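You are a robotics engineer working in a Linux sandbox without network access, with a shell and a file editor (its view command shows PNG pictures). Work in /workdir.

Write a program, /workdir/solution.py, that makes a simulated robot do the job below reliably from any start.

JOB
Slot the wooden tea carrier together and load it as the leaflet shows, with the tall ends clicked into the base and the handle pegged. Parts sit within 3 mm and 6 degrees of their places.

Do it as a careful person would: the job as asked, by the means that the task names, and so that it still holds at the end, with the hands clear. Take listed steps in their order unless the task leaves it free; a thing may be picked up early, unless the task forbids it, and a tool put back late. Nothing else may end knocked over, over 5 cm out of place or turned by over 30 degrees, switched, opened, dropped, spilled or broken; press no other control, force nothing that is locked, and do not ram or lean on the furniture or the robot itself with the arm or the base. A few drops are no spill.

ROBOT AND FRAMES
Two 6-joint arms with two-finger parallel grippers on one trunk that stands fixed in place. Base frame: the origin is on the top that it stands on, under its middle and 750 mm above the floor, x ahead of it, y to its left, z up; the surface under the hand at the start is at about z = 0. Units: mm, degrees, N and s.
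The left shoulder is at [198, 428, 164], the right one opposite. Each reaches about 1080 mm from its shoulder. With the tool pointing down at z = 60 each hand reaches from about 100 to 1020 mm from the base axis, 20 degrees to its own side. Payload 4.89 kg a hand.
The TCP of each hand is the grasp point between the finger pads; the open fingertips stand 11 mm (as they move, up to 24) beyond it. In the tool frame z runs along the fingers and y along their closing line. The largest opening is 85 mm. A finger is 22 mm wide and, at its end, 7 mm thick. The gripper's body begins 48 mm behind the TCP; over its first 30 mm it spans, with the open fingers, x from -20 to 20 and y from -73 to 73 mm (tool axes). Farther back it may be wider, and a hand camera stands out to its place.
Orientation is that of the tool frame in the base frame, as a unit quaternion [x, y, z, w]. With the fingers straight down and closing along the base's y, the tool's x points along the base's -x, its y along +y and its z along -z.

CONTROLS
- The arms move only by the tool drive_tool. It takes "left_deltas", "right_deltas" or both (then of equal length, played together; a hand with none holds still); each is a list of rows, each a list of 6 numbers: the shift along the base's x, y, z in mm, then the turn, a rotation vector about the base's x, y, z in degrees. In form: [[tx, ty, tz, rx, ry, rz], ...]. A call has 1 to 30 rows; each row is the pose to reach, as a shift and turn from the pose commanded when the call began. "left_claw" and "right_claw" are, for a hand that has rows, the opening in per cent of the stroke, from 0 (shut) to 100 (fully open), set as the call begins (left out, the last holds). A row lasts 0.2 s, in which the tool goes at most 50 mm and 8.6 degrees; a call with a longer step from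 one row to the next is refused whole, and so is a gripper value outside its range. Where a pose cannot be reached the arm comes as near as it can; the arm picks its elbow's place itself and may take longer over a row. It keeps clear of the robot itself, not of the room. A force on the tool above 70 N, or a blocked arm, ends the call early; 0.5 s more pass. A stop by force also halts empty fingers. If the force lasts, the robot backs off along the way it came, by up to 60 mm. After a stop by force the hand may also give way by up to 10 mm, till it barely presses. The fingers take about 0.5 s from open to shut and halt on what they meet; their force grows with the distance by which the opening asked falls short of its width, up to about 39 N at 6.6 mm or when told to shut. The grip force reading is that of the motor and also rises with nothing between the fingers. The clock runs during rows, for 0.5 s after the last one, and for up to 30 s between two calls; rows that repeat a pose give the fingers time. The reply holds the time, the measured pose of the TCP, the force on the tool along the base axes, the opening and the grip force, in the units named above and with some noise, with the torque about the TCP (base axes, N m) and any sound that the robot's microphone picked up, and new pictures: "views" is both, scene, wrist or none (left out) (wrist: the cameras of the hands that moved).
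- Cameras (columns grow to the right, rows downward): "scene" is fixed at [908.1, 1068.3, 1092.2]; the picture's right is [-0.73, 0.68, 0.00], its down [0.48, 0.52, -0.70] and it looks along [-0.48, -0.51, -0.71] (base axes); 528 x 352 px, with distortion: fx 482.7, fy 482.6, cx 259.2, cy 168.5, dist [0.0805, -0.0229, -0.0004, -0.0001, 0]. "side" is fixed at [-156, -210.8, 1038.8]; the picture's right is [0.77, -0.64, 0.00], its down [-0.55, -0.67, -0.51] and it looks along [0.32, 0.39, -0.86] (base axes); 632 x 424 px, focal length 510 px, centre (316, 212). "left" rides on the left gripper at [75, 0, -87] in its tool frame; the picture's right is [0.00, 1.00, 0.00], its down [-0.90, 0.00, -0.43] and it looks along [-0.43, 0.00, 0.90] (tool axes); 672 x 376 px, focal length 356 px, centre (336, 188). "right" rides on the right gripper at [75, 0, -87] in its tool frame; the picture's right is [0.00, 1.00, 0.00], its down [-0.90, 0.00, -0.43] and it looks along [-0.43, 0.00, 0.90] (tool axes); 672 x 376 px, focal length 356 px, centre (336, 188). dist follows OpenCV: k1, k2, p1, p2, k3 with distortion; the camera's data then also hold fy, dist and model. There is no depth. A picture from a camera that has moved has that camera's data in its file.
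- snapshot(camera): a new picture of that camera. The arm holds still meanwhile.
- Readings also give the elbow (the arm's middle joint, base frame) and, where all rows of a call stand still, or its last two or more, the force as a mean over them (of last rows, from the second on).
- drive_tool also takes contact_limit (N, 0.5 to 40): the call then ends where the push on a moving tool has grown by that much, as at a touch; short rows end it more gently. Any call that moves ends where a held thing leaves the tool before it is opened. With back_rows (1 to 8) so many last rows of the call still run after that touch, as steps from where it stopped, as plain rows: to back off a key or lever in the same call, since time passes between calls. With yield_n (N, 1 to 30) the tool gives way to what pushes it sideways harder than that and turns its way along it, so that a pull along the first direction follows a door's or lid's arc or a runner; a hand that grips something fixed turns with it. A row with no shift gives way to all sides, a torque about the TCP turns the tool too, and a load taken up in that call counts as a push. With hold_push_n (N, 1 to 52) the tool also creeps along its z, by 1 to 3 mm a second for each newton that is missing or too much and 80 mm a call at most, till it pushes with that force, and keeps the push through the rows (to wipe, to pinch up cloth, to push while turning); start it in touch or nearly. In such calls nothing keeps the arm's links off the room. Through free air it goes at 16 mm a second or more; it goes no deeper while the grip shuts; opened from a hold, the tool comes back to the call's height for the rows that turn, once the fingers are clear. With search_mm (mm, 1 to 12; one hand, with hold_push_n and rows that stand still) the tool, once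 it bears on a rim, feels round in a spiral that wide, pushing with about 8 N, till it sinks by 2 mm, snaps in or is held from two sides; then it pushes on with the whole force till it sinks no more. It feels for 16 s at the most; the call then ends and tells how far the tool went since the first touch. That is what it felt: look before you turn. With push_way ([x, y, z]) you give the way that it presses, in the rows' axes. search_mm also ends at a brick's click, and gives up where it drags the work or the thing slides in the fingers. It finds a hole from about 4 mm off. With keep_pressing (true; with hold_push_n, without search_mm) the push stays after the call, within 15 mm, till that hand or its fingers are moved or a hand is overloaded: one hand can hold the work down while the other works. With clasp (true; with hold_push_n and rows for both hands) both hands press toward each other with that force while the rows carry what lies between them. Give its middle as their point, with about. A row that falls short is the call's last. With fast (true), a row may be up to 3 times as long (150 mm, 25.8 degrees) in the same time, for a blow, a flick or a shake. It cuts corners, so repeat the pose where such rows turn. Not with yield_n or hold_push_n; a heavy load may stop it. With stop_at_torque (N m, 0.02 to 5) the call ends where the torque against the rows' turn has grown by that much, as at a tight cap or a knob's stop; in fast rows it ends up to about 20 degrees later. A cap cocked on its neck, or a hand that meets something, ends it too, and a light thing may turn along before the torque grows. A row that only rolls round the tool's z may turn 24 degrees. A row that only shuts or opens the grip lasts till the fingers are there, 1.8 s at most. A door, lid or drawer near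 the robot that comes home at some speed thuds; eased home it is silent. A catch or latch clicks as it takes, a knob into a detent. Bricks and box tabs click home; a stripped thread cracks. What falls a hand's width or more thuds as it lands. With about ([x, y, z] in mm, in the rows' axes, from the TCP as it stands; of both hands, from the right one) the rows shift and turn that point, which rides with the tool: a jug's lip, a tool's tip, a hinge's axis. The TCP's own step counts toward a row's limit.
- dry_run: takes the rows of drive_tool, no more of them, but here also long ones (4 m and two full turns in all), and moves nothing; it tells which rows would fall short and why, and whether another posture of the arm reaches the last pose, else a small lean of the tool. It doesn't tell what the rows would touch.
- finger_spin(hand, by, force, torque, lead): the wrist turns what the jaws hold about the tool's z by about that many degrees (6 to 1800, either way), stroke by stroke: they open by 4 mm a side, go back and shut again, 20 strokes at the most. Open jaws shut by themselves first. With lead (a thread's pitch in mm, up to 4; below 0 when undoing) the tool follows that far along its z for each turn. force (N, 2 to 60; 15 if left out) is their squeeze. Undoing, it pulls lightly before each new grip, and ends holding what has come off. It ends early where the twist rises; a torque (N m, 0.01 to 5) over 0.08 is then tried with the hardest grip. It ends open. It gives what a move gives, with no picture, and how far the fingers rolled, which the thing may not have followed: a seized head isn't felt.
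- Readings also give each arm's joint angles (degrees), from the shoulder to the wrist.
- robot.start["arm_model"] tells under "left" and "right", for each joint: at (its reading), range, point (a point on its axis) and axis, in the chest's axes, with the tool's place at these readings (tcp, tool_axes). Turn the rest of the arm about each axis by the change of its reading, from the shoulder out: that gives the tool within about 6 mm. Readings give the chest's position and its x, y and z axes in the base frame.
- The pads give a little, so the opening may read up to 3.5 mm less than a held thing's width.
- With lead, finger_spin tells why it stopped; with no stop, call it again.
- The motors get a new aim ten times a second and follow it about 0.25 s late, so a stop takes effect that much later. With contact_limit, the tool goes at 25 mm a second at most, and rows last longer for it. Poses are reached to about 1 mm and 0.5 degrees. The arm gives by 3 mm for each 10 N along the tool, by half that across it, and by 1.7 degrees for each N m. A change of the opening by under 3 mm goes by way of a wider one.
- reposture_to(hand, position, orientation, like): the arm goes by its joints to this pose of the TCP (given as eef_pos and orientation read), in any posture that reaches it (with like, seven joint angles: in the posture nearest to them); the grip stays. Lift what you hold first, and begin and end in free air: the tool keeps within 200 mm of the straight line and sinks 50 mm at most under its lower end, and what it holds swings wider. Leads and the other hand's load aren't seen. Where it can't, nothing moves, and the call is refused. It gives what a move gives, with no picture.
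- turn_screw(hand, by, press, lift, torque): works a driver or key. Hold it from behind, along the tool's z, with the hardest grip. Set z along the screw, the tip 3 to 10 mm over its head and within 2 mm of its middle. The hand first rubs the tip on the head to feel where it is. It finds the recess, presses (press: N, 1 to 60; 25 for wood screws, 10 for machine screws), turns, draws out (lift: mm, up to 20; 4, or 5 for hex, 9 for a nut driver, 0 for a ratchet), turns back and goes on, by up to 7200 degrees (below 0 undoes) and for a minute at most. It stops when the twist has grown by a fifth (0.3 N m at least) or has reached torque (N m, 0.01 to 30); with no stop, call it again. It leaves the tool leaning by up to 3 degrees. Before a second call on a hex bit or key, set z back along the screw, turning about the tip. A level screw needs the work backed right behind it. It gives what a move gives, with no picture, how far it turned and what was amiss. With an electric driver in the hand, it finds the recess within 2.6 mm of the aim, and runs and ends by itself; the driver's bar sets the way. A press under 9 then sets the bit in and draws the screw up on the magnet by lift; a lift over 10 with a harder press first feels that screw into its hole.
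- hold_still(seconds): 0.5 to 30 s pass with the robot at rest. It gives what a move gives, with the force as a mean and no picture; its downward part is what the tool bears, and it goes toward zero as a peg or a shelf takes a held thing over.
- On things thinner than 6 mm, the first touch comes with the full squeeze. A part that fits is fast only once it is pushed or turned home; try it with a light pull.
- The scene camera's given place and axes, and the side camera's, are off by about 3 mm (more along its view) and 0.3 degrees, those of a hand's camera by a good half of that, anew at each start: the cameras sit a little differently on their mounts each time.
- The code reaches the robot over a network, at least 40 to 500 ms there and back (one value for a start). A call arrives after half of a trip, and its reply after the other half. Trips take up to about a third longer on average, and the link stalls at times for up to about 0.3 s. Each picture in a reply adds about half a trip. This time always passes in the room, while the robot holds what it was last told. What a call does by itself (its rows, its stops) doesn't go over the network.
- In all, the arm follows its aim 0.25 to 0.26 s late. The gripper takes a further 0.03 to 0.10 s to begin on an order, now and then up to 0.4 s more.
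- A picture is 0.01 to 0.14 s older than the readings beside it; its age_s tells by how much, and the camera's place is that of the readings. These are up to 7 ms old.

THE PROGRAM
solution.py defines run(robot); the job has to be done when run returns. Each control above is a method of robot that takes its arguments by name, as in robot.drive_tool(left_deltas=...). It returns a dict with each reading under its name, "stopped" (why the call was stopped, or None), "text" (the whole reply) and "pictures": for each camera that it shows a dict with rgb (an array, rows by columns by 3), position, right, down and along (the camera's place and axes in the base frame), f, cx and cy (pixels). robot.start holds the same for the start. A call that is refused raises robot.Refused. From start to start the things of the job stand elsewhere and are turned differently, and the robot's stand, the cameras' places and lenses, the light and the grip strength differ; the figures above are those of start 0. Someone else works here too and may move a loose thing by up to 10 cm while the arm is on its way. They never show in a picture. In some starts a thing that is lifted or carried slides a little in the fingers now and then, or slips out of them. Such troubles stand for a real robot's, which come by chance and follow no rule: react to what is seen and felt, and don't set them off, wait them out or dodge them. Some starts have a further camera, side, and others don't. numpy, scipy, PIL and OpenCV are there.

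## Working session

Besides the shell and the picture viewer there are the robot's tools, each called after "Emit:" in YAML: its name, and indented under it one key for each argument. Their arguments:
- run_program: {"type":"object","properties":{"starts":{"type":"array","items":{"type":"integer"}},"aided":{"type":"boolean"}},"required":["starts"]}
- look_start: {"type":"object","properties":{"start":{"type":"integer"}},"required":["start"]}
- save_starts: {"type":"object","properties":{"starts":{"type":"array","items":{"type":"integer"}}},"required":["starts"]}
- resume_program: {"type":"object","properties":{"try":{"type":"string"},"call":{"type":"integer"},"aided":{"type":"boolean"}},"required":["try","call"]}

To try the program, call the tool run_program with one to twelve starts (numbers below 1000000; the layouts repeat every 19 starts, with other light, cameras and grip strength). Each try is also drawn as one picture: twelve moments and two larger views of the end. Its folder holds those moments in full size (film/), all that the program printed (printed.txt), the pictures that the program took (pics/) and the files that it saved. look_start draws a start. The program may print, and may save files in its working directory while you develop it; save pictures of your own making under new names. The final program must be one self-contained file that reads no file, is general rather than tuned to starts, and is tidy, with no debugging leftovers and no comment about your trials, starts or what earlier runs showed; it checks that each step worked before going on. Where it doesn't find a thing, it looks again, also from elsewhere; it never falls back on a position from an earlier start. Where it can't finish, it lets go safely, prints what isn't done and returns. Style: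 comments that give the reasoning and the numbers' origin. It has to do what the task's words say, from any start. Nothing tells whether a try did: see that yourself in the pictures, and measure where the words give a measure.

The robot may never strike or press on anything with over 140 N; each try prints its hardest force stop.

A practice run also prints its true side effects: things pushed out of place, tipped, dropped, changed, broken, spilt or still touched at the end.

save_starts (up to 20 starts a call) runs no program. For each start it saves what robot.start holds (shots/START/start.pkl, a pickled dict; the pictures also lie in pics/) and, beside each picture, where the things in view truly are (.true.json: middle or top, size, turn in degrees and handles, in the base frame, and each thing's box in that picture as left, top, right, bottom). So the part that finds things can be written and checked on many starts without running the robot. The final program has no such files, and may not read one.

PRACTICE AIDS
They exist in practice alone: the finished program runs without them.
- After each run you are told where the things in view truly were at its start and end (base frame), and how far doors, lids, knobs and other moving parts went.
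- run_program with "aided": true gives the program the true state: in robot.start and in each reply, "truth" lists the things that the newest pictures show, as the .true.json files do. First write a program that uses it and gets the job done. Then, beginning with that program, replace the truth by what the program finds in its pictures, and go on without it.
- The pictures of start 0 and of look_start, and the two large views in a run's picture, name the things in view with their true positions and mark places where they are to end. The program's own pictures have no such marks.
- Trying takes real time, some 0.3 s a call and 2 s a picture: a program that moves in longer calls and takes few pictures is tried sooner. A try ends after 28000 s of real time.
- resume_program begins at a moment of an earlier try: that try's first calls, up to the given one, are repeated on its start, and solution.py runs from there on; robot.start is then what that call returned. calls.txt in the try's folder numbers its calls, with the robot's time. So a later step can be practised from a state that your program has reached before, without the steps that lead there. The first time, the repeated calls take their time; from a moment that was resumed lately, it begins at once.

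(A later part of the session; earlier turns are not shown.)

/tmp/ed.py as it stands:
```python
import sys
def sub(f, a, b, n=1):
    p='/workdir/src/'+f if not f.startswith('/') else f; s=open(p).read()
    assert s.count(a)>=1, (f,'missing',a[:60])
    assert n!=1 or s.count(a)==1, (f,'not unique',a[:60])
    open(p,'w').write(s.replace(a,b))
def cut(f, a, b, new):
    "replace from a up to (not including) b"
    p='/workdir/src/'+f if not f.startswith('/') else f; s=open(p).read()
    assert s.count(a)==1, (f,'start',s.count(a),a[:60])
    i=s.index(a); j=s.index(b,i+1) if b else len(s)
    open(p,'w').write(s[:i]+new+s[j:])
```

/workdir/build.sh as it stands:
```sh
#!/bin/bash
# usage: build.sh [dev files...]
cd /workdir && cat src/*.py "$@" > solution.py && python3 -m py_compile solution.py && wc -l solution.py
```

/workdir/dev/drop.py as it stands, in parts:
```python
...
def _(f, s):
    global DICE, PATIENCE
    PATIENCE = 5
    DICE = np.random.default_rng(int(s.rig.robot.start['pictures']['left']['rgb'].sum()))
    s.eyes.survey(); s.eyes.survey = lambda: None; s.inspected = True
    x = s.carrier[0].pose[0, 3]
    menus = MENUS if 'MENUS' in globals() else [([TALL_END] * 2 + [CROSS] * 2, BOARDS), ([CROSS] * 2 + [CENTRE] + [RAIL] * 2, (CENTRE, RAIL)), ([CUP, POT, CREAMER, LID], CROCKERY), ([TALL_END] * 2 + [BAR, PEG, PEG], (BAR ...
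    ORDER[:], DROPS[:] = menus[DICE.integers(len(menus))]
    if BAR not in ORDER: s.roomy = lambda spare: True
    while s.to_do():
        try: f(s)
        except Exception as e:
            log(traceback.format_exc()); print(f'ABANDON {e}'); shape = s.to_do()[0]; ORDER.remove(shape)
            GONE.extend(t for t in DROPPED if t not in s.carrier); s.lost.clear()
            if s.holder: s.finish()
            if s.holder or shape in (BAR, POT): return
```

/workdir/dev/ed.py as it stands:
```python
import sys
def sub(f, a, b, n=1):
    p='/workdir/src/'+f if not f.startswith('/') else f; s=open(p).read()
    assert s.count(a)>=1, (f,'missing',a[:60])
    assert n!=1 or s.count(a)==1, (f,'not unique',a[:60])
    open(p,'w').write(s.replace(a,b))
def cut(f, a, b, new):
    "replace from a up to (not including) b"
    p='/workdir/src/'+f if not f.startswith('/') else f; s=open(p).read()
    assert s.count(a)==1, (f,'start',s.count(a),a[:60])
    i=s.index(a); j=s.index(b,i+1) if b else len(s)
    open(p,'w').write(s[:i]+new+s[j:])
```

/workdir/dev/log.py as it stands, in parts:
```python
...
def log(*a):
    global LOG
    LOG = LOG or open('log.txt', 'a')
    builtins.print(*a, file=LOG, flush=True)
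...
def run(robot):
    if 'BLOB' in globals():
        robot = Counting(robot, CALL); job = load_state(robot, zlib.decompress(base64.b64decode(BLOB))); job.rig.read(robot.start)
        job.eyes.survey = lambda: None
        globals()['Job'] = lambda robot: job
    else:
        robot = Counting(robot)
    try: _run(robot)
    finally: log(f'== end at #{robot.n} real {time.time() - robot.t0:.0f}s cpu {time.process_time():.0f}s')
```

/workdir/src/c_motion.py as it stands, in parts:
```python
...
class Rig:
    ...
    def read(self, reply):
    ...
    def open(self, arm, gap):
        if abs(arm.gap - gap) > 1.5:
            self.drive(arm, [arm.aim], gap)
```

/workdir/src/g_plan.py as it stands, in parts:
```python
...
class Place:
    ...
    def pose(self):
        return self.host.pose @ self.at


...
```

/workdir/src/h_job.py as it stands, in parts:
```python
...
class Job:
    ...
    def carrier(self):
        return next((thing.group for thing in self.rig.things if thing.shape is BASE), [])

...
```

Emit:
run_program:
  starts: [57,58,59,60,61,62,63,64]
  aided: true

```text
start 57: the program ran to its end; ended at 98 s after 37 calls; force stops 0; side effects: none; picture: runs/031_start57/film.png
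truly, at the start (base frame, mm): grooved base middle [302.0, 192.0, 9.0], turned -91.0 degrees; cross board middle [357.0, 466.0, 31.0], turned -101.0 degrees; cross board middle [350.0, 427.0, 31.0], turned -101.0 degrees; centre board middle [400.0, -144.0, 26.0], turned -91.0 degrees; side rail middle [440.0, -145.0, 26.0], turned -91.0 degrees; side rail middle [480.0, -146.0, 26.0], turned -91.0 degrees; handle bar middle [335.0, 623.0, 31.0], turned 0.0 degrees; locking peg middle [192.0, 395.0, 25.0], turned 162.0 degrees; locking peg middle [148.0, 664.0, 25.0], turned -89.0 degrees; flowered tea cup middle [62.0, 114.0, 34.0], turned 114.0 degrees; flowered tea cup middle [150.0, -116.0, 34.0], turned 163.0 degrees; flowered tea cup middle [103.0, 213.0, 34.0], turned 177.0 degrees; flowered tea cup middle [290.0, -8.0, 34.0], turned 3.0 degrees; steel creamer middle [177.0, -272.0, 37.0], turned -113.0 degrees; blue sugar pot middle [311.0, -220.0, 29.0], turned 146.0 degrees; blue pot lid middle [70.0, 561.0, 14.0], turned -144.0 degrees
truly, at the end (base frame, mm): grooved base middle [302.0, 192.0, 9.0], turned -91.0 degrees; cross board middle [357.0, 466.0, 31.0], turned -101.0 degrees; cross board middle [350.0, 427.0, 31.0], turned -101.0 degrees; centre board middle [400.0, -144.0, 26.0], turned -91.0 degrees; side rail middle [440.0, -145.0, 26.0], turned -91.0 degrees; side rail middle [480.0, -146.0, 26.0], turned -91.0 degrees; handle bar middle [335.0, 623.0, 31.0], turned 0.0 degrees; locking peg middle [192.0, 395.0, 25.0], turned 162.0 degrees; locking peg middle [148.0, 664.0, 25.0], turned -89.0 degrees; flowered tea cup middle [62.0, 114.0, 34.0], turned 114.0 degrees; flowered tea cup middle [150.0, -116.0, 34.0], turned 163.0 degrees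; flowered tea cup middle [103.0, 213.0, 34.0], turned 177.0 degrees; flowered tea cup middle [290.0, -8.0, 34.0], turned 3.0 degrees; steel creamer middle [177.0, -272.0, 37.0], turned -113.0 degrees; blue sugar pot middle [311.0, -220.0, 29.0], turned 146.0 degrees; blue pot lid middle [70.0, 561.0, 14.0], turned -144.0 degrees
#37 ABANDON Can't get local object '_.<locals>.<lambda>'
#37 ABANDON Can't get local object '_.<locals>.<lambda>'
#37 Not done: peg not in its place, peg not in its place.

start 58: the program ran to its end; ended at 77 s after 36 calls; force stops 0; side effects: none; picture: runs/031_start58/film.png
truly, at the start (base frame, mm): grooved base middle [304.0, -84.0, 9.0], turned -89.0 degrees; cross board middle [304.0, 176.0, 31.0], turned -96.0 degrees; cross board middle [300.0, 136.0, 31.0], turned -96.0 degrees; centre board middle [376.0, -382.0, 26.0], turned -93.0 degrees; side rail middle [416.0, -384.0, 26.0], turned -93.0 degrees; side rail middle [456.0, -386.0, 26.0], turned -93.0 degrees; handle bar middle [405.0, 323.0, 31.0], turned 2.0 degrees; locking peg middle [97.0, 280.0, 25.0], turned 148.0 degrees; locking peg middle [483.0, 101.0, 25.0], turned 111.0 degrees; flowered tea cup middle [226.0, -330.0, 34.0], turned -170.0 degrees; flowered tea cup middle [123.0, -259.0, 34.0], turned 112.0 degrees; flowered tea cup middle [455.0, -109.0, 34.0], turned 154.0 degrees; flowered tea cup middle [550.0, -402.0, 34.0], turned 60.0 degrees; steel creamer middle [135.0, -84.0, 37.0], turned -62.0 degrees; blue sugar pot middle [183.0, -529.0, 29.0], turned -85.0 degrees; blue pot lid middle [19.0, 125.0, 14.0], turned -91.0 degrees
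truly, at the end (base frame, mm): grooved base middle [304.0, -84.0, 9.0], turned -89.0 degrees; cross board middle [304.0, 176.0, 31.0], turned -96.0 degrees; cross board middle [300.0, 136.0, 31.0], turned -96.0 degrees; centre board middle [376.0, -382.0, 26.0], turned -93.0 degrees; side rail middle [416.0, -384.0, 26.0], turned -93.0 degrees; side rail middle [456.0, -386.0, 26.0], turned -93.0 degrees; handle bar middle [405.0, 323.0, 31.0], turned 2.0 degrees; locking peg middle [97.0, 280.0, 25.0], turned 148.0 degrees; locking peg middle [483.0, 101.0, 25.0], turned 111.0 degrees; flowered tea cup middle [226.0, -330.0, 34.0], turned -170.0 degrees; flowered tea cup middle [123.0, -259.0, 34.0], turned 112.0 degrees; flowered tea cup middle [455.0, -109.0, 34.0], turned 154.0 degrees; flowered tea cup middle [550.0, -402.0, 34.0], turned 60.0 degrees; steel creamer middle [135.0, -84.0, 37.0], turned -62.0 degrees; blue sugar pot middle [183.0, -529.0, 29.0], turned -85.0 degrees; blue pot lid middle [19.0, 125.0, 14.0], turned -91.0 degrees
#36 ABANDON Can't get local object '_.<locals>.<lambda>'
#36 ABANDON Can't get local object '_.<locals>.<lambda>'
#36 Not done: peg not in its place, peg not in its place.

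start 59: the program ran to its end; ended at 89 s after 35 calls; force stops 0; side effects: none; picture: runs/031_start59/film.png
truly, at the start (base frame, mm): grooved base middle [323.0, 100.0, 9.0], turned -25.0 degrees; cross board middle [355.0, 372.0, 31.0], turned -89.0 degrees; cross board middle [356.0, 332.0, 31.0], turned -89.0 degrees; centre board middle [373.0, -220.0, 26.0], turned -88.0 degrees; side rail middle [413.0, -218.0, 26.0], turned -88.0 degrees; side rail middle [452.0, -217.0, 26.0], turned -88.0 degrees; handle bar middle [330.0, 555.0, 31.0], turned 10.0 degrees; locking peg middle [163.0, 320.0, 25.0], turned 167.0 degrees; locking peg middle [496.0, 349.0, 25.0], turned -51.0 degrees; flowered tea cup middle [96.0, -75.0, 34.0], turned -42.0 degrees; flowered tea cup middle [102.0, 130.0, 34.0], turned -59.0 degrees; flowered tea cup middle [224.0, -170.0, 34.0], turned -85.0 degrees; flowered tea cup middle [582.0, -254.0, 34.0], turned 132.0 degrees; steel creamer middle [-21.0, -222.0, 37.0], turned -143.0 degrees; blue sugar pot middle [201.0, -333.0, 29.0], turned 59.0 degrees; blue pot lid middle [14.0, 253.0, 14.0], turned 159.0 degrees
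truly, at the end (base frame, mm): grooved base middle [323.0, 100.0, 9.0], turned -25.0 degrees; cross board middle [355.0, 372.0, 31.0], turned -89.0 degrees; cross board middle [356.0, 332.0, 31.0], turned -89.0 degrees; centre board middle [373.0, -220.0, 26.0], turned -88.0 degrees; side rail middle [413.0, -218.0, 26.0], turned -88.0 degrees; side rail middle [452.0, -217.0, 26.0], turned -88.0 degrees; handle bar middle [330.0, 555.0, 31.0], turned 10.0 degrees; locking peg middle [163.0, 320.0, 25.0], turned 167.0 degrees; locking peg middle [496.0, 349.0, 25.0], turned -51.0 degrees; flowered tea cup middle [96.0, -75.0, 34.0], turned -42.0 degrees; flowered tea cup middle [102.0, 130.0, 34.0], turned -59.0 degrees; flowered tea cup middle [224.0, -170.0, 34.0], turned -85.0 degrees; flowered tea cup middle [582.0, -254.0, 34.0], turned 132.0 degrees; steel creamer middle [-21.0, -222.0, 37.0], turned -143.0 degrees; blue sugar pot middle [201.0, -333.0, 29.0], turned 59.0 degrees; blue pot lid middle [14.0, 253.0, 14.0], turned 159.0 degrees
#35 ABANDON Can't get local object '_.<locals>.<lambda>'
#35 ABANDON Can't get local object '_.<locals>.<lambda>'
#35 The carrier is assembled and loaded.

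start 60: the program ran to its end; ended at 75 s after 33 calls; force stops 0; side effects: none; picture: runs/031_start60/film.png
truly, at the start (base frame, mm): grooved base middle [314.0, 90.0, 9.0], turned -88.0 degrees; cross board middle [358.0, 371.0, 31.0], turned -79.0 degrees; cross board middle [365.0, 332.0, 31.0], turned -79.0 degrees; centre board middle [397.0, -207.0, 26.0], turned -86.0 degrees; side rail middle [437.0, -204.0, 26.0], turned -86.0 degrees; side rail middle [477.0, -201.0, 26.0], turned -86.0 degrees; handle bar middle [429.0, 524.0, 31.0], turned -1.0 degrees; locking peg middle [85.0, 258.0, 25.0], turned 144.0 degrees; locking peg middle [251.0, 613.0, 25.0], turned 105.0 degrees; flowered tea cup middle [223.0, -93.0, 34.0], turned -89.0 degrees; flowered tea cup middle [151.0, 20.0, 34.0], turned -177.0 degrees; flowered tea cup middle [306.0, -295.0, 34.0], turned -7.0 degrees; flowered tea cup middle [89.0, -113.0, 34.0], turned -20.0 degrees; steel creamer middle [275.0, -176.0, 37.0], turned -162.0 degrees; blue sugar pot middle [206.0, -280.0, 29.0], turned 157.0 degrees; blue pot lid middle [126.0, 195.0, 14.0], turned 56.0 degrees
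truly, at the end (base frame, mm): grooved base middle [314.0, 90.0, 9.0], turned -88.0 degrees; cross board middle [358.0, 371.0, 31.0], turned -79.0 degrees; cross board middle [365.0, 332.0, 31.0], turned -79.0 degrees; centre board middle [397.0, -207.0, 26.0], turned -86.0 degrees; side rail middle [437.0, -204.0, 26.0], turned -86.0 degrees; side rail middle [477.0, -201.0, 26.0], turned -86.0 degrees; handle bar middle [429.0, 524.0, 31.0], turned -1.0 degrees; locking peg middle [85.0, 258.0, 25.0], turned 144.0 degrees; locking peg middle [251.0, 613.0, 25.0], turned 105.0 degrees; flowered tea cup middle [223.0, -93.0, 34.0], turned -89.0 degrees; flowered tea cup middle [151.0, 20.0, 34.0], turned -177.0 degrees; flowered tea cup middle [306.0, -295.0, 34.0], turned -7.0 degrees; flowered tea cup middle [89.0, -113.0, 34.0], turned -20.0 degrees; steel creamer middle [275.0, -176.0, 37.0], turned -162.0 degrees; blue sugar pot middle [206.0, -280.0, 29.0], turned 157.0 degrees; blue pot lid middle [126.0, 195.0, 14.0], turned 56.0 degrees
#33 ABANDON Can't get local object '_.<locals>.<lambda>'
#33 ABANDON Can't get local object '_.<locals>.<lambda>'
#33 Not done: peg not in its place, peg not in its place.

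start 61: the program ran to its end; ended at 83 s after 31 calls; force stops 0; side effects: none; picture: runs/031_start61/film.png
truly, at the start (base frame, mm): grooved base middle [326.0, 105.0, 9.0], turned -77.0 degrees; cross board middle [337.0, 386.0, 31.0], turned -91.0 degrees; cross board middle [336.0, 346.0, 31.0], turned -91.0 degrees; centre board middle [380.0, -205.0, 26.0], turned -90.0 degrees; side rail middle [420.0, -205.0, 26.0], turned -90.0 degrees; side rail middle [460.0, -205.0, 26.0], turned -90.0 degrees; handle bar middle [299.0, 561.0, 31.0], turned -8.0 degrees; locking peg middle [526.0, 339.0, 25.0], turned -69.0 degrees; locking peg middle [130.0, 168.0, 25.0], turned -147.0 degrees; flowered tea cup middle [177.0, -163.0, 34.0], turned 167.0 degrees; flowered tea cup middle [89.0, 80.0, 34.0], turned 112.0 degrees; flowered tea cup middle [272.0, -168.0, 34.0], turned 19.0 degrees; flowered tea cup middle [261.0, -402.0, 34.0], turned 49.0 degrees; steel creamer middle [177.0, -312.0, 37.0], turned -79.0 degrees; blue sugar pot middle [566.0, -257.0, 29.0], turned 58.0 degrees; blue pot lid middle [15.0, 267.0, 14.0], turned -133.0 degrees
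truly, at the end (base frame, mm): grooved base middle [326.0, 105.0, 9.0], turned -77.0 degrees; cross board middle [337.0, 386.0, 31.0], turned -91.0 degrees; cross board middle [336.0, 346.0, 31.0], turned -91.0 degrees; centre board middle [380.0, -205.0, 26.0], turned -90.0 degrees; side rail middle [420.0, -205.0, 26.0], turned -90.0 degrees; side rail middle [460.0, -205.0, 26.0], turned -90.0 degrees; handle bar middle [299.0, 561.0, 31.0], turned -8.0 degrees; locking peg middle [526.0, 339.0, 25.0], turned -69.0 degrees; locking peg middle [130.0, 168.0, 25.0], turned -147.0 degrees; flowered tea cup middle [177.0, -163.0, 34.0], turned 167.0 degrees; flowered tea cup middle [89.0, 80.0, 34.0], turned 112.0 degrees; flowered tea cup middle [272.0, -168.0, 34.0], turned 19.0 degrees; flowered tea cup middle [261.0, -402.0, 34.0], turned 49.0 degrees; steel creamer middle [177.0, -312.0, 37.0], turned -79.0 degrees; blue sugar pot middle [566.0, -257.0, 29.0], turned 58.0 degrees; blue pot lid middle [15.0, 267.0, 14.0], turned -133.0 degrees
#31 ABANDON Can't get local object '_.<locals>.<lambda>'
#31 ABANDON Can't get local object '_.<locals>.<lambda>'
#31 The carrier is assembled and loaded.

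start 62: the program ran to its end; ended at 106 s after 45 calls; force stops 0; side effects: none; picture: runs/031_start62/film.png
truly, at the start (base frame, mm): grooved base middle [341.0, -7.0, 9.0], turned 83.0 degrees; cross board middle [368.0, 271.0, 31.0], turned -101.0 degrees; cross board middle [360.0, 232.0, 31.0], turned -101.0 degrees; centre board middle [347.0, -313.0, 26.0], turned -86.0 degrees; side rail middle [387.0, -310.0, 26.0], turned -86.0 degrees; side rail middle [427.0, -307.0, 26.0], turned -86.0 degrees; handle bar middle [350.0, 450.0, 31.0], turned 10.0 degrees; locking peg middle [221.0, 275.0, 25.0], turned -125.0 degrees; locking peg middle [134.0, 231.0, 25.0], turned 142.0 degrees; flowered tea cup middle [108.0, -188.0, 34.0], turned 53.0 degrees; flowered tea cup middle [227.0, -320.0, 34.0], turned 66.0 degrees; flowered tea cup middle [107.0, -99.0, 34.0], turned 82.0 degrees; flowered tea cup middle [242.0, -430.0, 34.0], turned -131.0 degrees; steel creamer middle [586.0, -328.0, 37.0], turned 82.0 degrees; blue sugar pot middle [112.0, -301.0, 29.0], turned 178.0 degrees; blue pot lid middle [111.0, 83.0, 14.0], turned -76.0 degrees
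truly, at the end (base frame, mm): grooved base middle [341.0, -7.0, 9.0], turned 83.0 degrees; cross board middle [368.0, 271.0, 31.0], turned -101.0 degrees; cross board middle [360.0, 232.0, 31.0], turned -101.0 degrees; centre board middle [347.0, -313.0, 26.0], turned -86.0 degrees; side rail middle [387.0, -310.0, 26.0], turned -86.0 degrees; side rail middle [427.0, -307.0, 26.0], turned -86.0 degrees; handle bar middle [350.0, 450.0, 31.0], turned 10.0 degrees; locking peg middle [221.0, 275.0, 25.0], turned -125.0 degrees; locking peg middle [134.0, 231.0, 25.0], turned 142.0 degrees; flowered tea cup middle [108.0, -188.0, 34.0], turned 53.0 degrees; flowered tea cup middle [227.0, -320.0, 34.0], turned 66.0 degrees; flowered tea cup middle [107.0, -99.0, 34.0], turned 82.0 degrees; flowered tea cup middle [242.0, -430.0, 34.0], turned -131.0 degrees; steel creamer middle [586.0, -328.0, 37.0], turned 82.0 degrees; blue sugar pot middle [112.0, -301.0, 29.0], turned 178.0 degrees; blue pot lid middle [111.0, 83.0, 14.0], turned -76.0 degrees
#45 ABANDON Can't get local object '_.<locals>.<lambda>'
#45 ABANDON Can't get local object '_.<locals>.<lambda>'
#45 The carrier is assembled and loaded.

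start 63: the program ran to its end; ended at 96 s after 35 calls; force stops 0; side effects: none; picture: runs/031_start63/film.png
truly, at the start (base frame, mm): grooved base middle [377.0, -11.0, 9.0], turned 88.0 degrees; cross board middle [371.0, 278.0, 31.0], turned -82.0 degrees; cross board middle [376.0, 239.0, 31.0], turned -82.0 degrees; centre board middle [338.0, -327.0, 26.0], turned -90.0 degrees; side rail middle [378.0, -327.0, 26.0], turned -90.0 degrees; side rail middle [418.0, -327.0, 26.0], turned -90.0 degrees; handle bar middle [325.0, 420.0, 31.0], turned 0.0 degrees; locking peg middle [168.0, 48.0, 25.0], turned -142.0 degrees; locking peg middle [410.0, 492.0, 25.0], turned 170.0 degrees; flowered tea cup middle [9.0, -257.0, 34.0], turned -106.0 degrees; flowered tea cup middle [68.0, -140.0, 34.0], turned -42.0 degrees; flowered tea cup middle [203.0, -69.0, 34.0], turned -94.0 degrees; flowered tea cup middle [236.0, -261.0, 34.0], turned -142.0 degrees; steel creamer middle [126.0, -278.0, 37.0], turned 73.0 degrees; blue sugar pot middle [228.0, -536.0, 29.0], turned 155.0 degrees; blue pot lid middle [108.0, 267.0, 14.0], turned -45.0 degrees
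truly, at the end (base frame, mm): grooved base middle [377.0, -11.0, 9.0], turned 88.0 degrees; cross board middle [371.0, 278.0, 31.0], turned -82.0 degrees; cross board middle [376.0, 239.0, 31.0], turned -82.0 degrees; centre board middle [338.0, -327.0, 26.0], turned -90.0 degrees; side rail middle [378.0, -327.0, 26.0], turned -90.0 degrees; side rail middle [418.0, -327.0, 26.0], turned -90.0 degrees; handle bar middle [325.0, 420.0, 31.0], turned 0.0 degrees; locking peg middle [168.0, 48.0, 25.0], turned -142.0 degrees; locking peg middle [410.0, 492.0, 25.0], turned 170.0 degrees; flowered tea cup middle [9.0, -257.0, 34.0], turned -106.0 degrees; flowered tea cup middle [68.0, -140.0, 34.0], turned -42.0 degrees; flowered tea cup middle [203.0, -69.0, 34.0], turned -94.0 degrees; flowered tea cup middle [236.0, -261.0, 34.0], turned -142.0 degrees; steel creamer middle [126.0, -278.0, 37.0], turned 73.0 degrees; blue sugar pot middle [228.0, -536.0, 29.0], turned 155.0 degrees; blue pot lid middle [108.0, 267.0, 14.0], turned -45.0 degrees
#35 ABANDON Can't get local object '_.<locals>.<lambda>'
#35 ABANDON Can't get local object '_.<locals>.<lambda>'
#35 Not done: peg not in its place, peg not in its place.

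start 64: the program ran to its end; ended at 116 s after 43 calls; force stops 0; side effects: none; picture: runs/031_start64/film.png
truly, at the start (base frame, mm): grooved base middle [295.0, 186.0, 9.0], turned -91.0 degrees; cross board middle [322.0, 469.0, 31.0], turned -99.0 degrees; cross board middle [315.0, 430.0, 31.0], turned -99.0 degrees; centre board middle [392.0, -115.0, 26.0], turned -90.0 degrees; side rail middle [432.0, -115.0, 26.0], turned -90.0 degrees; side rail middle [472.0, -115.0, 26.0], turned -90.0 degrees; handle bar middle [317.0, 616.0, 31.0], turned 0.0 degrees; locking peg middle [256.0, 724.0, 25.0], turned -50.0 degrees; locking peg middle [434.0, 662.0, 25.0], turned -23.0 degrees; flowered tea cup middle [115.0, 134.0, 34.0], turned -180.0 degrees; flowered tea cup middle [460.0, 95.0, 34.0], turned -8.0 degrees; flowered tea cup middle [450.0, 208.0, 34.0], turned -117.0 degrees; flowered tea cup middle [258.0, -10.0, 34.0], turned -118.0 degrees; steel creamer middle [116.0, -202.0, 37.0], turned 141.0 degrees; blue sugar pot middle [311.0, -228.0, 29.0], turned -29.0 degrees; blue pot lid middle [144.0, 256.0, 14.0], turned 98.0 degrees
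truly, at the end (base frame, mm): grooved base middle [295.0, 186.0, 9.0], turned -91.0 degrees; cross board middle [322.0, 469.0, 31.0], turned -99.0 degrees; cross board middle [315.0, 430.0, 31.0], turned -99.0 degrees; centre board middle [392.0, -115.0, 26.0], turned -90.0 degrees; side rail middle [432.0, -115.0, 26.0], turned -90.0 degrees; side rail middle [472.0, -115.0, 26.0], turned -90.0 degrees; handle bar middle [317.0, 616.0, 31.0], turned 0.0 degrees; locking peg middle [256.0, 724.0, 25.0], turned -50.0 degrees; locking peg middle [434.0, 662.0, 25.0], turned -23.0 degrees; flowered tea cup middle [115.0, 134.0, 34.0], turned -180.0 degrees; flowered tea cup middle [460.0, 95.0, 34.0], turned -8.0 degrees; flowered tea cup middle [450.0, 208.0, 34.0], turned -117.0 degrees; flowered tea cup middle [258.0, -10.0, 34.0], turned -118.0 degrees; steel creamer middle [116.0, -202.0, 37.0], turned 141.0 degrees; blue sugar pot middle [311.0, -228.0, 29.0], turned -29.0 degrees; blue pot lid middle [144.0, 256.0, 14.0], turned 98.0 degrees
#43 ABANDON Can't get local object '_.<locals>.<lambda>'
#43 ABANDON Can't get local object '_.<locals>.<lambda>'
#43 The carrier is assembled and loaded.
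```

```bash
cd /workdir; python3 - <<'E'
exec(open('/workdir/dev/ed.py').read())
D='/workdir/dev/drop.py'
sub(D,"s.eyes.survey = lambda: None","Eyes.survey = lambda s: None")
sub(D,"s.roomy = lambda spare: True","Job.roomy = lambda s, spare: True")
sub(D,"    x = s.carrier[0].pose[0, 3]\n","")
sub('/workdir/dev/log.py',"job.eyes.survey = lambda: None","Eyes.survey = lambda s: None")
E
./build.sh dev/log.py dev/drop.py; rm -rf runs/031_*; df -h /workdir | tail -1; du -sh runs
```

```text
3072 solution.py
/dev/vda        252G  3.4G   78G   5% /
1.9G	runs
```

Emit:
run_program:
  starts: [57,58,59,60,61,62,63,64]
  aided: true

```text
start 57: the program ran to its end; ended at 820 s after 411 calls; force stops 0; side effects: none; picture: runs/032_start57/film.png
truly, at the start (base frame, mm): grooved base middle [302.0, 192.0, 9.0], turned -91.0 degrees; cross board middle [357.0, 466.0, 31.0], turned -101.0 degrees; cross board middle [350.0, 427.0, 31.0], turned -101.0 degrees; centre board middle [400.0, -144.0, 26.0], turned -91.0 degrees; side rail middle [440.0, -145.0, 26.0], turned -91.0 degrees; side rail middle [480.0, -146.0, 26.0], turned -91.0 degrees; handle bar middle [335.0, 623.0, 31.0], turned 0.0 degrees; locking peg middle [192.0, 395.0, 25.0], turned 162.0 degrees; locking peg middle [148.0, 664.0, 25.0], turned -89.0 degrees; flowered tea cup middle [62.0, 114.0, 34.0], turned 114.0 degrees; flowered tea cup middle [150.0, -116.0, 34.0], turned 163.0 degrees; flowered tea cup middle [103.0, 213.0, 34.0], turned 177.0 degrees; flowered tea cup middle [290.0, -8.0, 34.0], turned 3.0 degrees; steel creamer middle [177.0, -272.0, 37.0], turned -113.0 degrees; blue sugar pot middle [311.0, -220.0, 29.0], turned 146.0 degrees; blue pot lid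 middle [70.0, 561.0, 14.0], turned -144.0 degrees
truly, at the end (base frame, mm): grooved base middle [300.0, 191.0, 9.0], turned -91.0 degrees; cross board middle [357.0, 465.0, 31.0], turned -101.0 degrees; cross board middle [350.0, 425.0, 31.0], turned -101.0 degrees; centre board middle [400.0, -144.0, 26.0], turned -91.0 degrees; side rail middle [440.0, -145.0, 26.0], turned -91.0 degrees; side rail middle [480.0, -146.0, 26.0], turned -91.0 degrees; handle bar middle [300.0, 192.0, 122.0], turned -91.0 degrees; locking peg middle [246.0, 1.0, 8.0], turned -52.0 degrees; locking peg middle [301.0, 322.0, 130.0], turned 135.0 degrees; flowered tea cup middle [62.0, 114.0, 34.0], turned 114.0 degrees; flowered tea cup middle [150.0, -116.0, 34.0], turned 163.0 degrees; flowered tea cup middle [103.0, 213.0, 34.0], turned 177.0 degrees; flowered tea cup middle [290.0, -8.0, 34.0], turned 3.0 degrees; steel creamer middle [177.0, -272.0, 37.0], turned -113.0 degrees; blue sugar pot middle [311.0, -220.0, 29.0], turned 146.0 degrees; blue pot lid middle [70.0, 561.0, 14.0], turned -144.0 degrees
#122 drop handle bar z293
#124 Trouble: the handle bar slipped out of the left hand.
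#219 mend handle bar 0.57
#255 drop peg z187
#257 Trouble: the peg slipped out of the left hand.
#327 drop peg z190
#329 Trouble: the peg slipped out of the right hand.
solution.py:2950: UserWarning: Gimbal lock detected. Setting third angle to zero since it is not possible to uniquely determine all angles.
  f = getattr(cls, name); setattr(cls, name, lambda *a, **k: g(f, *a, **k))
#404 Trouble: the peg's top is felt -9 mm off its height.
#411 Trouble: no hand can bring the peg to its place.
#411 Trouble: no hand can bring the peg to its place.
#411 ABANDON no hand can bring the peg to its place
#411 The carrier is assembled and loaded.

start 58: the program ran to its end; ended at 1061 s after 492 calls; force stops 0; side effects: none; picture: runs/032_start58/film.png
truly, at the start (base frame, mm): grooved base middle [304.0, -84.0, 9.0], turned -89.0 degrees; cross board middle [304.0, 176.0, 31.0], turned -96.0 degrees; cross board middle [300.0, 136.0, 31.0], turned -96.0 degrees; centre board middle [376.0, -382.0, 26.0], turned -93.0 degrees; side rail middle [416.0, -384.0, 26.0], turned -93.0 degrees; side rail middle [456.0, -386.0, 26.0], turned -93.0 degrees; handle bar middle [405.0, 323.0, 31.0], turned 2.0 degrees; locking peg middle [97.0, 280.0, 25.0], turned 148.0 degrees; locking peg middle [483.0, 101.0, 25.0], turned 111.0 degrees; flowered tea cup middle [226.0, -330.0, 34.0], turned -170.0 degrees; flowered tea cup middle [123.0, -259.0, 34.0], turned 112.0 degrees; flowered tea cup middle [455.0, -109.0, 34.0], turned 154.0 degrees; flowered tea cup middle [550.0, -402.0, 34.0], turned 60.0 degrees; steel creamer middle [135.0, -84.0, 37.0], turned -62.0 degrees; blue sugar pot middle [183.0, -529.0, 29.0], turned -85.0 degrees; blue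 pot lid middle [19.0, 125.0, 14.0], turned -91.0 degrees
truly, at the end (base frame, mm): grooved base middle [303.0, -85.0, 9.0], turned -89.0 degrees; cross board middle [303.0, 176.0, 31.0], turned -96.0 degrees; cross board middle [301.0, 137.0, 31.0], turned -96.0 degrees; centre board middle [376.0, -382.0, 26.0], turned -93.0 degrees; side rail middle [416.0, -384.0, 26.0], turned -93.0 degrees; side rail middle [456.0, -386.0, 26.0], turned -93.0 degrees; handle bar middle [303.0, -86.0, 122.0], turned -89.0 degrees; locking peg middle [306.0, -216.0, 130.0], turned 76.0 degrees; locking peg middle [99.0, 121.0, 8.0], turned 138.0 degrees; flowered tea cup middle [226.0, -330.0, 34.0], turned -170.0 degrees; flowered tea cup middle [123.0, -259.0, 34.0], turned 112.0 degrees; flowered tea cup middle [455.0, -109.0, 34.0], turned 154.0 degrees; flowered tea cup middle [550.0, -402.0, 34.0], turned 60.0 degrees; steel creamer middle [135.0, -84.0, 37.0], turned -62.0 degrees; blue sugar pot middle [183.0, -529.0, 29.0], turned -85.0 degrees; blue pot lid middle [19.0, 125.0, 14.0], turned -91.0 degrees
#112 drop handle bar z134
#114 Trouble: the handle bar slipped out of the right hand.
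#226 drop peg z232
#228 Trouble: the peg slipped out of the right hand.
#244 drop peg z191
#246 Trouble: the peg slipped out of the right hand.
#279 Trouble: the peg is nowhere to be seen.
#310 Trouble: the peg is nowhere to be seen.
#332 Trouble: the peg is not where it was.
#476 Trouble: the peg does not go into its place.
#476 ABANDON the peg does not go into its place
#491 Not done: peg not in its place.
#491 Trouble: no hand can bring the peg to its place.
#492 Trouble: no hand can bring the peg to its place.
#492 ABANDON no hand can bring the peg to its place
#492 The carrier is assembled and loaded.

start 59: the program ran to its end; ended at 663 s after 359 calls; force stops 0; side effects: none; picture: runs/032_start59/film.png
truly, at the start (base frame, mm): grooved base middle [323.0, 100.0, 9.0], turned -25.0 degrees; cross board middle [355.0, 372.0, 31.0], turned -89.0 degrees; cross board middle [356.0, 332.0, 31.0], turned -89.0 degrees; centre board middle [373.0, -220.0, 26.0], turned -88.0 degrees; side rail middle [413.0, -218.0, 26.0], turned -88.0 degrees; side rail middle [452.0, -217.0, 26.0], turned -88.0 degrees; handle bar middle [330.0, 555.0, 31.0], turned 10.0 degrees; locking peg middle [163.0, 320.0, 25.0], turned 167.0 degrees; locking peg middle [496.0, 349.0, 25.0], turned -51.0 degrees; flowered tea cup middle [96.0, -75.0, 34.0], turned -42.0 degrees; flowered tea cup middle [102.0, 130.0, 34.0], turned -59.0 degrees; flowered tea cup middle [224.0, -170.0, 34.0], turned -85.0 degrees; flowered tea cup middle [582.0, -254.0, 34.0], turned 132.0 degrees; steel creamer middle [-21.0, -222.0, 37.0], turned -143.0 degrees; blue sugar pot middle [201.0, -333.0, 29.0], turned 59.0 degrees; blue pot lid middle [14.0, 253.0, 14.0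], turned 159.0 degrees
truly, at the end (base frame, mm): grooved base middle [319.0, 99.0, 9.0], turned -25.0 degrees; cross board middle [353.0, 83.0, 34.0], turned 155.0 degrees; cross board middle [284.0, 115.0, 34.0], turned 155.0 degrees; centre board middle [373.0, -220.0, 26.0], turned -88.0 degrees; side rail middle [413.0, -218.0, 26.0], turned -88.0 degrees; side rail middle [452.0, -217.0, 26.0], turned -88.0 degrees; handle bar middle [330.0, 555.0, 31.0], turned 10.0 degrees; locking peg middle [163.0, 320.0, 25.0], turned 167.0 degrees; locking peg middle [496.0, 349.0, 25.0], turned -51.0 degrees; flowered tea cup middle [96.0, -75.0, 34.0], turned -42.0 degrees; flowered tea cup middle [102.0, 130.0, 34.0], turned -59.0 degrees; flowered tea cup middle [224.0, -170.0, 34.0], turned -85.0 degrees; flowered tea cup middle [582.0, -254.0, 34.0], turned 132.0 degrees; steel creamer middle [-21.0, -222.0, 37.0], turned -143.0 degrees; blue sugar pot middle [201.0, -333.0, 29.0], turned 59.0 degrees; blue pot lid middle [14.0, 253.0, 14.0], turned 159.0 degrees
#47 drop tall end z242
#49 Trouble: the tall end slipped out of the right hand.
#117 drop tall end z224
#119 Trouble: the tall end slipped out of the left hand.
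#165 The tall end is handed over.
#214 drop cross board z186
#216 Trouble: the cross board slipped out of the left hand.
#280 drop cross board z187
#282 Trouble: the cross board slipped out of the left hand.
#326 The cross board is handed over.
#359 The carrier is assembled and loaded.

start 60: the program ran to its end; ended at 250 s after 123 calls; force stops 0; side effects: none; picture: runs/032_start60/film.png
truly, at the start (base frame, mm): grooved base middle [314.0, 90.0, 9.0], turned -88.0 degrees; cross board middle [358.0, 371.0, 31.0], turned -79.0 degrees; cross board middle [365.0, 332.0, 31.0], turned -79.0 degrees; centre board middle [397.0, -207.0, 26.0], turned -86.0 degrees; side rail middle [437.0, -204.0, 26.0], turned -86.0 degrees; side rail middle [477.0, -201.0, 26.0], turned -86.0 degrees; handle bar middle [429.0, 524.0, 31.0], turned -1.0 degrees; locking peg middle [85.0, 258.0, 25.0], turned 144.0 degrees; locking peg middle [251.0, 613.0, 25.0], turned 105.0 degrees; flowered tea cup middle [223.0, -93.0, 34.0], turned -89.0 degrees; flowered tea cup middle [151.0, 20.0, 34.0], turned -177.0 degrees; flowered tea cup middle [306.0, -295.0, 34.0], turned -7.0 degrees; flowered tea cup middle [89.0, -113.0, 34.0], turned -20.0 degrees; steel creamer middle [275.0, -176.0, 37.0], turned -162.0 degrees; blue sugar pot middle [206.0, -280.0, 29.0], turned 157.0 degrees; blue pot lid middle [126.0, 195.0, 14.0], turned 56.0 degrees
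truly, at the end (base frame, mm): grooved base middle [314.0, 90.0, 9.0], turned -88.0 degrees; cross board middle [358.0, 371.0, 31.0], turned -79.0 degrees; cross board middle [365.0, 332.0, 31.0], turned -79.0 degrees; centre board middle [397.0, -207.0, 26.0], turned -86.0 degrees; side rail middle [437.0, -204.0, 26.0], turned -86.0 degrees; side rail middle [477.0, -201.0, 26.0], turned -86.0 degrees; handle bar middle [361.0, -128.0, 43.0], turned -108.0 degrees; locking peg middle [85.0, 258.0, 25.0], turned 144.0 degrees; locking peg middle [251.0, 613.0, 25.0], turned 105.0 degrees; flowered tea cup middle [223.0, -93.0, 34.0], turned -89.0 degrees; flowered tea cup middle [151.0, 20.0, 34.0], turned -177.0 degrees; flowered tea cup middle [306.0, -295.0, 34.0], turned -6.0 degrees; flowered tea cup middle [89.0, -113.0, 34.0], turned -20.0 degrees; steel creamer middle [275.0, -176.0, 37.0], turned -162.0 degrees; blue sugar pot middle [206.0, -280.0, 29.0], turned 157.0 degrees; blue pot lid middle [126.0, 195.0, 14.0], turned 56.0 degrees
#106 drop handle bar z286
#108 Trouble: the handle bar slipped out of the left hand.
#123 Trouble: no hand can bring the handle bar to its place.
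#123 Trouble: no hand can bring the handle bar to its place.
#123 ABANDON no hand can bring the handle bar to its place
#123 Not done: peg not in its place, peg not in its place.

start 61: the program ran to its end; ended at 508 s after 179 calls; force stops 0; side effects: none; picture: runs/032_start61/film.png
truly, at the start (base frame, mm): grooved base middle [326.0, 105.0, 9.0], turned -77.0 degrees; cross board middle [337.0, 386.0, 31.0], turned -91.0 degrees; cross board middle [336.0, 346.0, 31.0], turned -91.0 degrees; centre board middle [380.0, -205.0, 26.0], turned -90.0 degrees; side rail middle [420.0, -205.0, 26.0], turned -90.0 degrees; side rail middle [460.0, -205.0, 26.0], turned -90.0 degrees; handle bar middle [299.0, 561.0, 31.0], turned -8.0 degrees; locking peg middle [526.0, 339.0, 25.0], turned -69.0 degrees; locking peg middle [130.0, 168.0, 25.0], turned -147.0 degrees; flowered tea cup middle [177.0, -163.0, 34.0], turned 167.0 degrees; flowered tea cup middle [89.0, 80.0, 34.0], turned 112.0 degrees; flowered tea cup middle [272.0, -168.0, 34.0], turned 19.0 degrees; flowered tea cup middle [261.0, -402.0, 34.0], turned 49.0 degrees; steel creamer middle [177.0, -312.0, 37.0], turned -79.0 degrees; blue sugar pot middle [566.0, -257.0, 29.0], turned 58.0 degrees; blue pot lid middle [15.0, 267.0, 14.0], turned -133.0 degrees
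truly, at the end (base frame, mm): grooved base middle [326.0, 105.0, 9.0], turned -77.0 degrees; cross board middle [337.0, 386.0, 31.0], turned -91.0 degrees; cross board middle [336.0, 346.0, 31.0], turned -91.0 degrees; centre board middle [331.0, 104.0, 22.0], turned -76.0 degrees; side rail middle [421.0, -205.0, 26.0], turned -90.0 degrees; side rail middle [398.0, 122.0, 39.0], turned 103.0 degrees; handle bar middle [299.0, 561.0, 31.0], turned -8.0 degrees; locking peg middle [526.0, 339.0, 25.0], turned -69.0 degrees; locking peg middle [130.0, 168.0, 25.0], turned -147.0 degrees; flowered tea cup middle [177.0, -163.0, 34.0], turned 167.0 degrees; flowered tea cup middle [89.0, 80.0, 34.0], turned 112.0 degrees; flowered tea cup middle [272.0, -168.0, 34.0], turned 19.0 degrees; flowered tea cup middle [261.0, -402.0, 34.0], turned 49.0 degrees; steel creamer middle [177.0, -312.0, 37.0], turned -79.0 degrees; blue sugar pot middle [566.0, -257.0, 29.0], turned 58.0 degrees; blue pot lid middle [15.0, 267.0, 14.0], turned -133.0 degrees
#34 Trouble: no hand can bring the cross board to its place.
#34 Trouble: no hand can bring the cross board to its place.
#34 ABANDON no hand can bring the cross board to its place
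#34 ABANDON no hand can bring the cross board to its place
#44 Trouble: the centre board slipped out of the left hand.
#72 drop centre board z43
#78 Trouble: the centre board slipped out of the left hand.
#103 Trouble: the fingers shut to 0 mm on the centre board, not to 8.
#119 Trouble: no hand can bring the centre board to its place.
#119 Trouble: no hand can bring the centre board to its place.
#119 ABANDON no hand can bring the centre board to its place
#133 drop side rail z193
#135 Trouble: the side rail slipped out of the right hand.
#179 Trouble: no hand can bring the side rail to its place.
#179 Trouble: no hand can bring the side rail to its place.
#179 ABANDON no hand can bring the side rail to its place
#179 The carrier is assembled and loaded.

start 62: the program ran to its end; ended at 512 s after 235 calls; force stops 0; side effects: none; picture: runs/032_start62/film.png
truly, at the start (base frame, mm): grooved base middle [341.0, -7.0, 9.0], turned 83.0 degrees; cross board middle [368.0, 271.0, 31.0], turned -101.0 degrees; cross board middle [360.0, 232.0, 31.0], turned -101.0 degrees; centre board middle [347.0, -313.0, 26.0], turned -86.0 degrees; side rail middle [387.0, -310.0, 26.0], turned -86.0 degrees; side rail middle [427.0, -307.0, 26.0], turned -86.0 degrees; handle bar middle [350.0, 450.0, 31.0], turned 10.0 degrees; locking peg middle [221.0, 275.0, 25.0], turned -125.0 degrees; locking peg middle [134.0, 231.0, 25.0], turned 142.0 degrees; flowered tea cup middle [108.0, -188.0, 34.0], turned 53.0 degrees; flowered tea cup middle [227.0, -320.0, 34.0], turned 66.0 degrees; flowered tea cup middle [107.0, -99.0, 34.0], turned 82.0 degrees; flowered tea cup middle [242.0, -430.0, 34.0], turned -131.0 degrees; steel creamer middle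 [586.0, -328.0, 37.0], turned 82.0 degrees; blue sugar pot middle [112.0, -301.0, 29.0], turned 178.0 degrees; blue pot lid middle [111.0, 83.0, 14.0], turned -76.0 degrees
truly, at the end (base frame, mm): grooved base middle [341.0, -7.0, 9.0], turned 83.0 degrees; cross board middle [368.0, 271.0, 31.0], turned -101.0 degrees; cross board middle [360.0, 232.0, 31.0], turned -101.0 degrees; centre board middle [343.0, -8.0, 39.0], turned -98.0 degrees; side rail middle [357.0, -315.0, 20.0], turned -84.0 degrees; side rail middle [474.0, -28.0, 4.0], turned -91.0 degrees; handle bar middle [350.0, 450.0, 31.0], turned 10.0 degrees; locking peg middle [221.0, 275.0, 25.0], turned -125.0 degrees; locking peg middle [134.0, 231.0, 25.0], turned 142.0 degrees; flowered tea cup middle [108.0, -188.0, 34.0], turned 53.0 degrees; flowered tea cup middle [227.0, -320.0, 34.0], turned 66.0 degrees; flowered tea cup middle [107.0, -99.0, 34.0], turned 82.0 degrees; flowered tea cup middle [242.0, -430.0, 34.0], turned -131.0 degrees; steel creamer middle [586.0, -328.0, 37.0], turned 82.0 degrees; blue sugar pot middle [112.0, -301.0, 29.0], turned 178.0 degrees; blue pot lid middle [111.0, 83.0, 14.0], turned -76.0 degrees
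#33 Trouble: no hand can bring the cross board to its place.
#33 Trouble: no hand can bring the cross board to its place.
#33 ABANDON no hand can bring the cross board to its place
#33 ABANDON no hand can bring the cross board to its place
#43 drop centre board z191
#45 Trouble: the centre board slipped out of the right hand.
#103 drop side rail z101
#105 Trouble: the side rail slipped out of the left hand.
#134 Trouble: the fingers shut to 0 mm on the side rail, not to 42.
#167 drop side rail z159
#169 Trouble: the side rail slipped out of the left hand.
#194 Trouble: the fingers met something on their way to the side rail.
#219 Trouble: the fingers met something on their way to the side rail.
#235 Trouble: no hand can bring the side rail to its place.
#235 ABANDON no hand can bring the side rail to its place
#235 Trouble: no hand can bring the side rail to its place.
#235 ABANDON no hand can bring the side rail to its place
#235 The carrier is assembled and loaded.

start 63: the program ran to its end; ended at 758 s after 361 calls; force stops 0; side effects: none; picture: runs/032_start63/film.png
truly, at the start (base frame, mm): grooved base middle [377.0, -11.0, 9.0], turned 88.0 degrees; cross board middle [371.0, 278.0, 31.0], turned -82.0 degrees; cross board middle [376.0, 239.0, 31.0], turned -82.0 degrees; centre board middle [338.0, -327.0, 26.0], turned -90.0 degrees; side rail middle [378.0, -327.0, 26.0], turned -90.0 degrees; side rail middle [418.0, -327.0, 26.0], turned -90.0 degrees; handle bar middle [325.0, 420.0, 31.0], turned 0.0 degrees; locking peg middle [168.0, 48.0, 25.0], turned -142.0 degrees; locking peg middle [410.0, 492.0, 25.0], turned 170.0 degrees; flowered tea cup middle [9.0, -257.0, 34.0], turned -106.0 degrees; flowered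 tea cup middle [68.0, -140.0, 34.0], turned -42.0 degrees; flowered tea cup middle [203.0, -69.0, 34.0], turned -94.0 degrees; flowered tea cup middle [236.0, -261.0, 34.0], turned -142.0 degrees; steel creamer middle [126.0, -278.0, 37.0], turned 73.0 degrees; blue sugar pot middle [228.0, -536.0, 29.0], turned 155.0 degrees; blue pot lid middle [108.0, 267.0, 14.0], turned -45.0 degrees
truly, at the end (base frame, mm): grooved base middle [374.0, -11.0, 9.0], turned 88.0 degrees; cross board middle [371.0, 278.0, 31.0], turned -82.0 degrees; cross board middle [376.0, 239.0, 31.0], turned -82.0 degrees; centre board middle [338.0, -327.0, 26.0], turned -90.0 degrees; side rail middle [378.0, -327.0, 26.0], turned -90.0 degrees; side rail middle [418.0, -327.0, 26.0], turned -90.0 degrees; handle bar middle [373.0, -13.0, 122.0], turned 88.0 degrees; locking peg middle [376.0, 117.0, 130.0], turned -111.0 degrees; locking peg middle [412.0, -170.0, 8.0], turned 78.0 degrees; flowered tea cup middle [9.0, -257.0, 34.0], turned -106.0 degrees; flowered tea cup middle [68.0, -140.0, 34.0], turned -42.0 degrees; flowered tea cup middle [203.0, -69.0, 34.0], turned -94.0 degrees; flowered tea cup middle [236.0, -261.0, 34.0], turned -142.0 degrees; steel creamer middle [126.0, -278.0, 37.0], turned 73.0 degrees; blue sugar pot middle [228.0, -536.0, 29.0], turned 155.0 degrees; blue pot lid middle [108.0, 267.0, 14.0], turned -45.0 degrees
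#107 drop handle bar z183
#109 Trouble: the handle bar slipped out of the left hand.
#156 The handle bar is handed over.
#266 drop peg z191
#268 Trouble: the peg slipped out of the left hand.
#326 drop peg z191
#328 Trouble: the peg slipped out of the left hand.
#361 Trouble: no hand can bring the peg to its place.
#361 Trouble: no hand can bring the peg to its place.
#361 ABANDON no hand can bring the peg to its place
#361 The carrier is assembled and loaded.

start 64: the program ran to its end; ended at 1003 s after 355 calls; force stops 0; side effects: none; picture: runs/032_start64/film.png
truly, at the start (base frame, mm): grooved base middle [295.0, 186.0, 9.0], turned -91.0 degrees; cross board middle [322.0, 469.0, 31.0], turned -99.0 degrees; cross board middle [315.0, 430.0, 31.0], turned -99.0 degrees; centre board middle [392.0, -115.0, 26.0], turned -90.0 degrees; side rail middle [432.0, -115.0, 26.0], turned -90.0 degrees; side rail middle [472.0, -115.0, 26.0], turned -90.0 degrees; handle bar middle [317.0, 616.0, 31.0], turned 0.0 degrees; locking peg middle [256.0, 724.0, 25.0], turned -50.0 degrees; locking peg middle [434.0, 662.0, 25.0], turned -23.0 degrees; flowered tea cup middle [115.0, 134.0, 34.0], turned -180.0 degrees; flowered tea cup middle [460.0, 95.0, 34.0], turned -8.0 degrees; flowered tea cup middle [450.0, 208.0, 34.0], turned -117.0 degrees; flowered tea cup middle [258.0, -10.0, 34.0], turned -118.0 degrees; steel creamer middle [116.0, -202.0, 37.0], turned 141.0 degrees; blue sugar pot middle [311.0, -228.0, 29.0], turned -29.0 degrees; blue pot lid middle [144.0, 256.0, 14.0], turned 98.0 degrees
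truly, at the end (base frame, mm): grooved base middle [295.0, 186.0, 9.0], turned -91.0 degrees; cross board middle [322.0, 469.0, 31.0], turned -99.0 degrees; cross board middle [315.0, 430.0, 31.0], turned -99.0 degrees; centre board middle [295.0, 188.0, 39.0], turned -91.0 degrees; side rail middle [219.0, 187.0, 39.0], turned -91.0 degrees; side rail middle [368.0, 186.0, 39.0], turned -91.0 degrees; handle bar middle [317.0, 616.0, 31.0], turned 0.0 degrees; locking peg middle [256.0, 724.0, 25.0], turned -50.0 degrees; locking peg middle [434.0, 662.0, 25.0], turned -23.0 degrees; flowered tea cup middle [115.0, 134.0, 34.0], turned -180.0 degrees; flowered tea cup middle [460.0, 95.0, 34.0], turned -8.0 degrees; flowered tea cup middle [450.0, 208.0, 34.0], turned -117.0 degrees; flowered tea cup middle [258.0, -10.0, 34.0], turned -118.0 degrees; steel creamer middle [116.0, -202.0, 37.0], turned 141.0 degrees; blue sugar pot middle [311.0, -228.0, 29.0], turned -29.0 degrees; blue pot lid middle [144.0, 256.0, 14.0], turned 98.0 degrees
#34 Trouble: no hand can bring the cross board to its place.
#34 Trouble: no hand can bring the cross board to its place.
#34 ABANDON no hand can bring the cross board to its place
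#34 ABANDON no hand can bring the cross board to its place
#48 drop centre board z186
#50 Trouble: the centre board slipped out of the right hand.
#113 drop side rail z110
#115 Trouble: the side rail slipped out of the left hand.
#152 Trouble: the side rail is nowhere to be seen.
#186 Trouble: the side rail is nowhere to be seen.
#208 Trouble: the side rail is not where it was.
#244 Trouble: the fingers met something on their way to the side rail.
#282 Trouble: the fingers shut to 0 mm on the side rail, not to 8.
#282 ABANDON the fingers shut to 0 mm on the side rail, not to 8
#296 drop side rail z112
#298 Trouble: the side rail slipped out of the right hand.
#355 The carrier is assembled and loaded.
```

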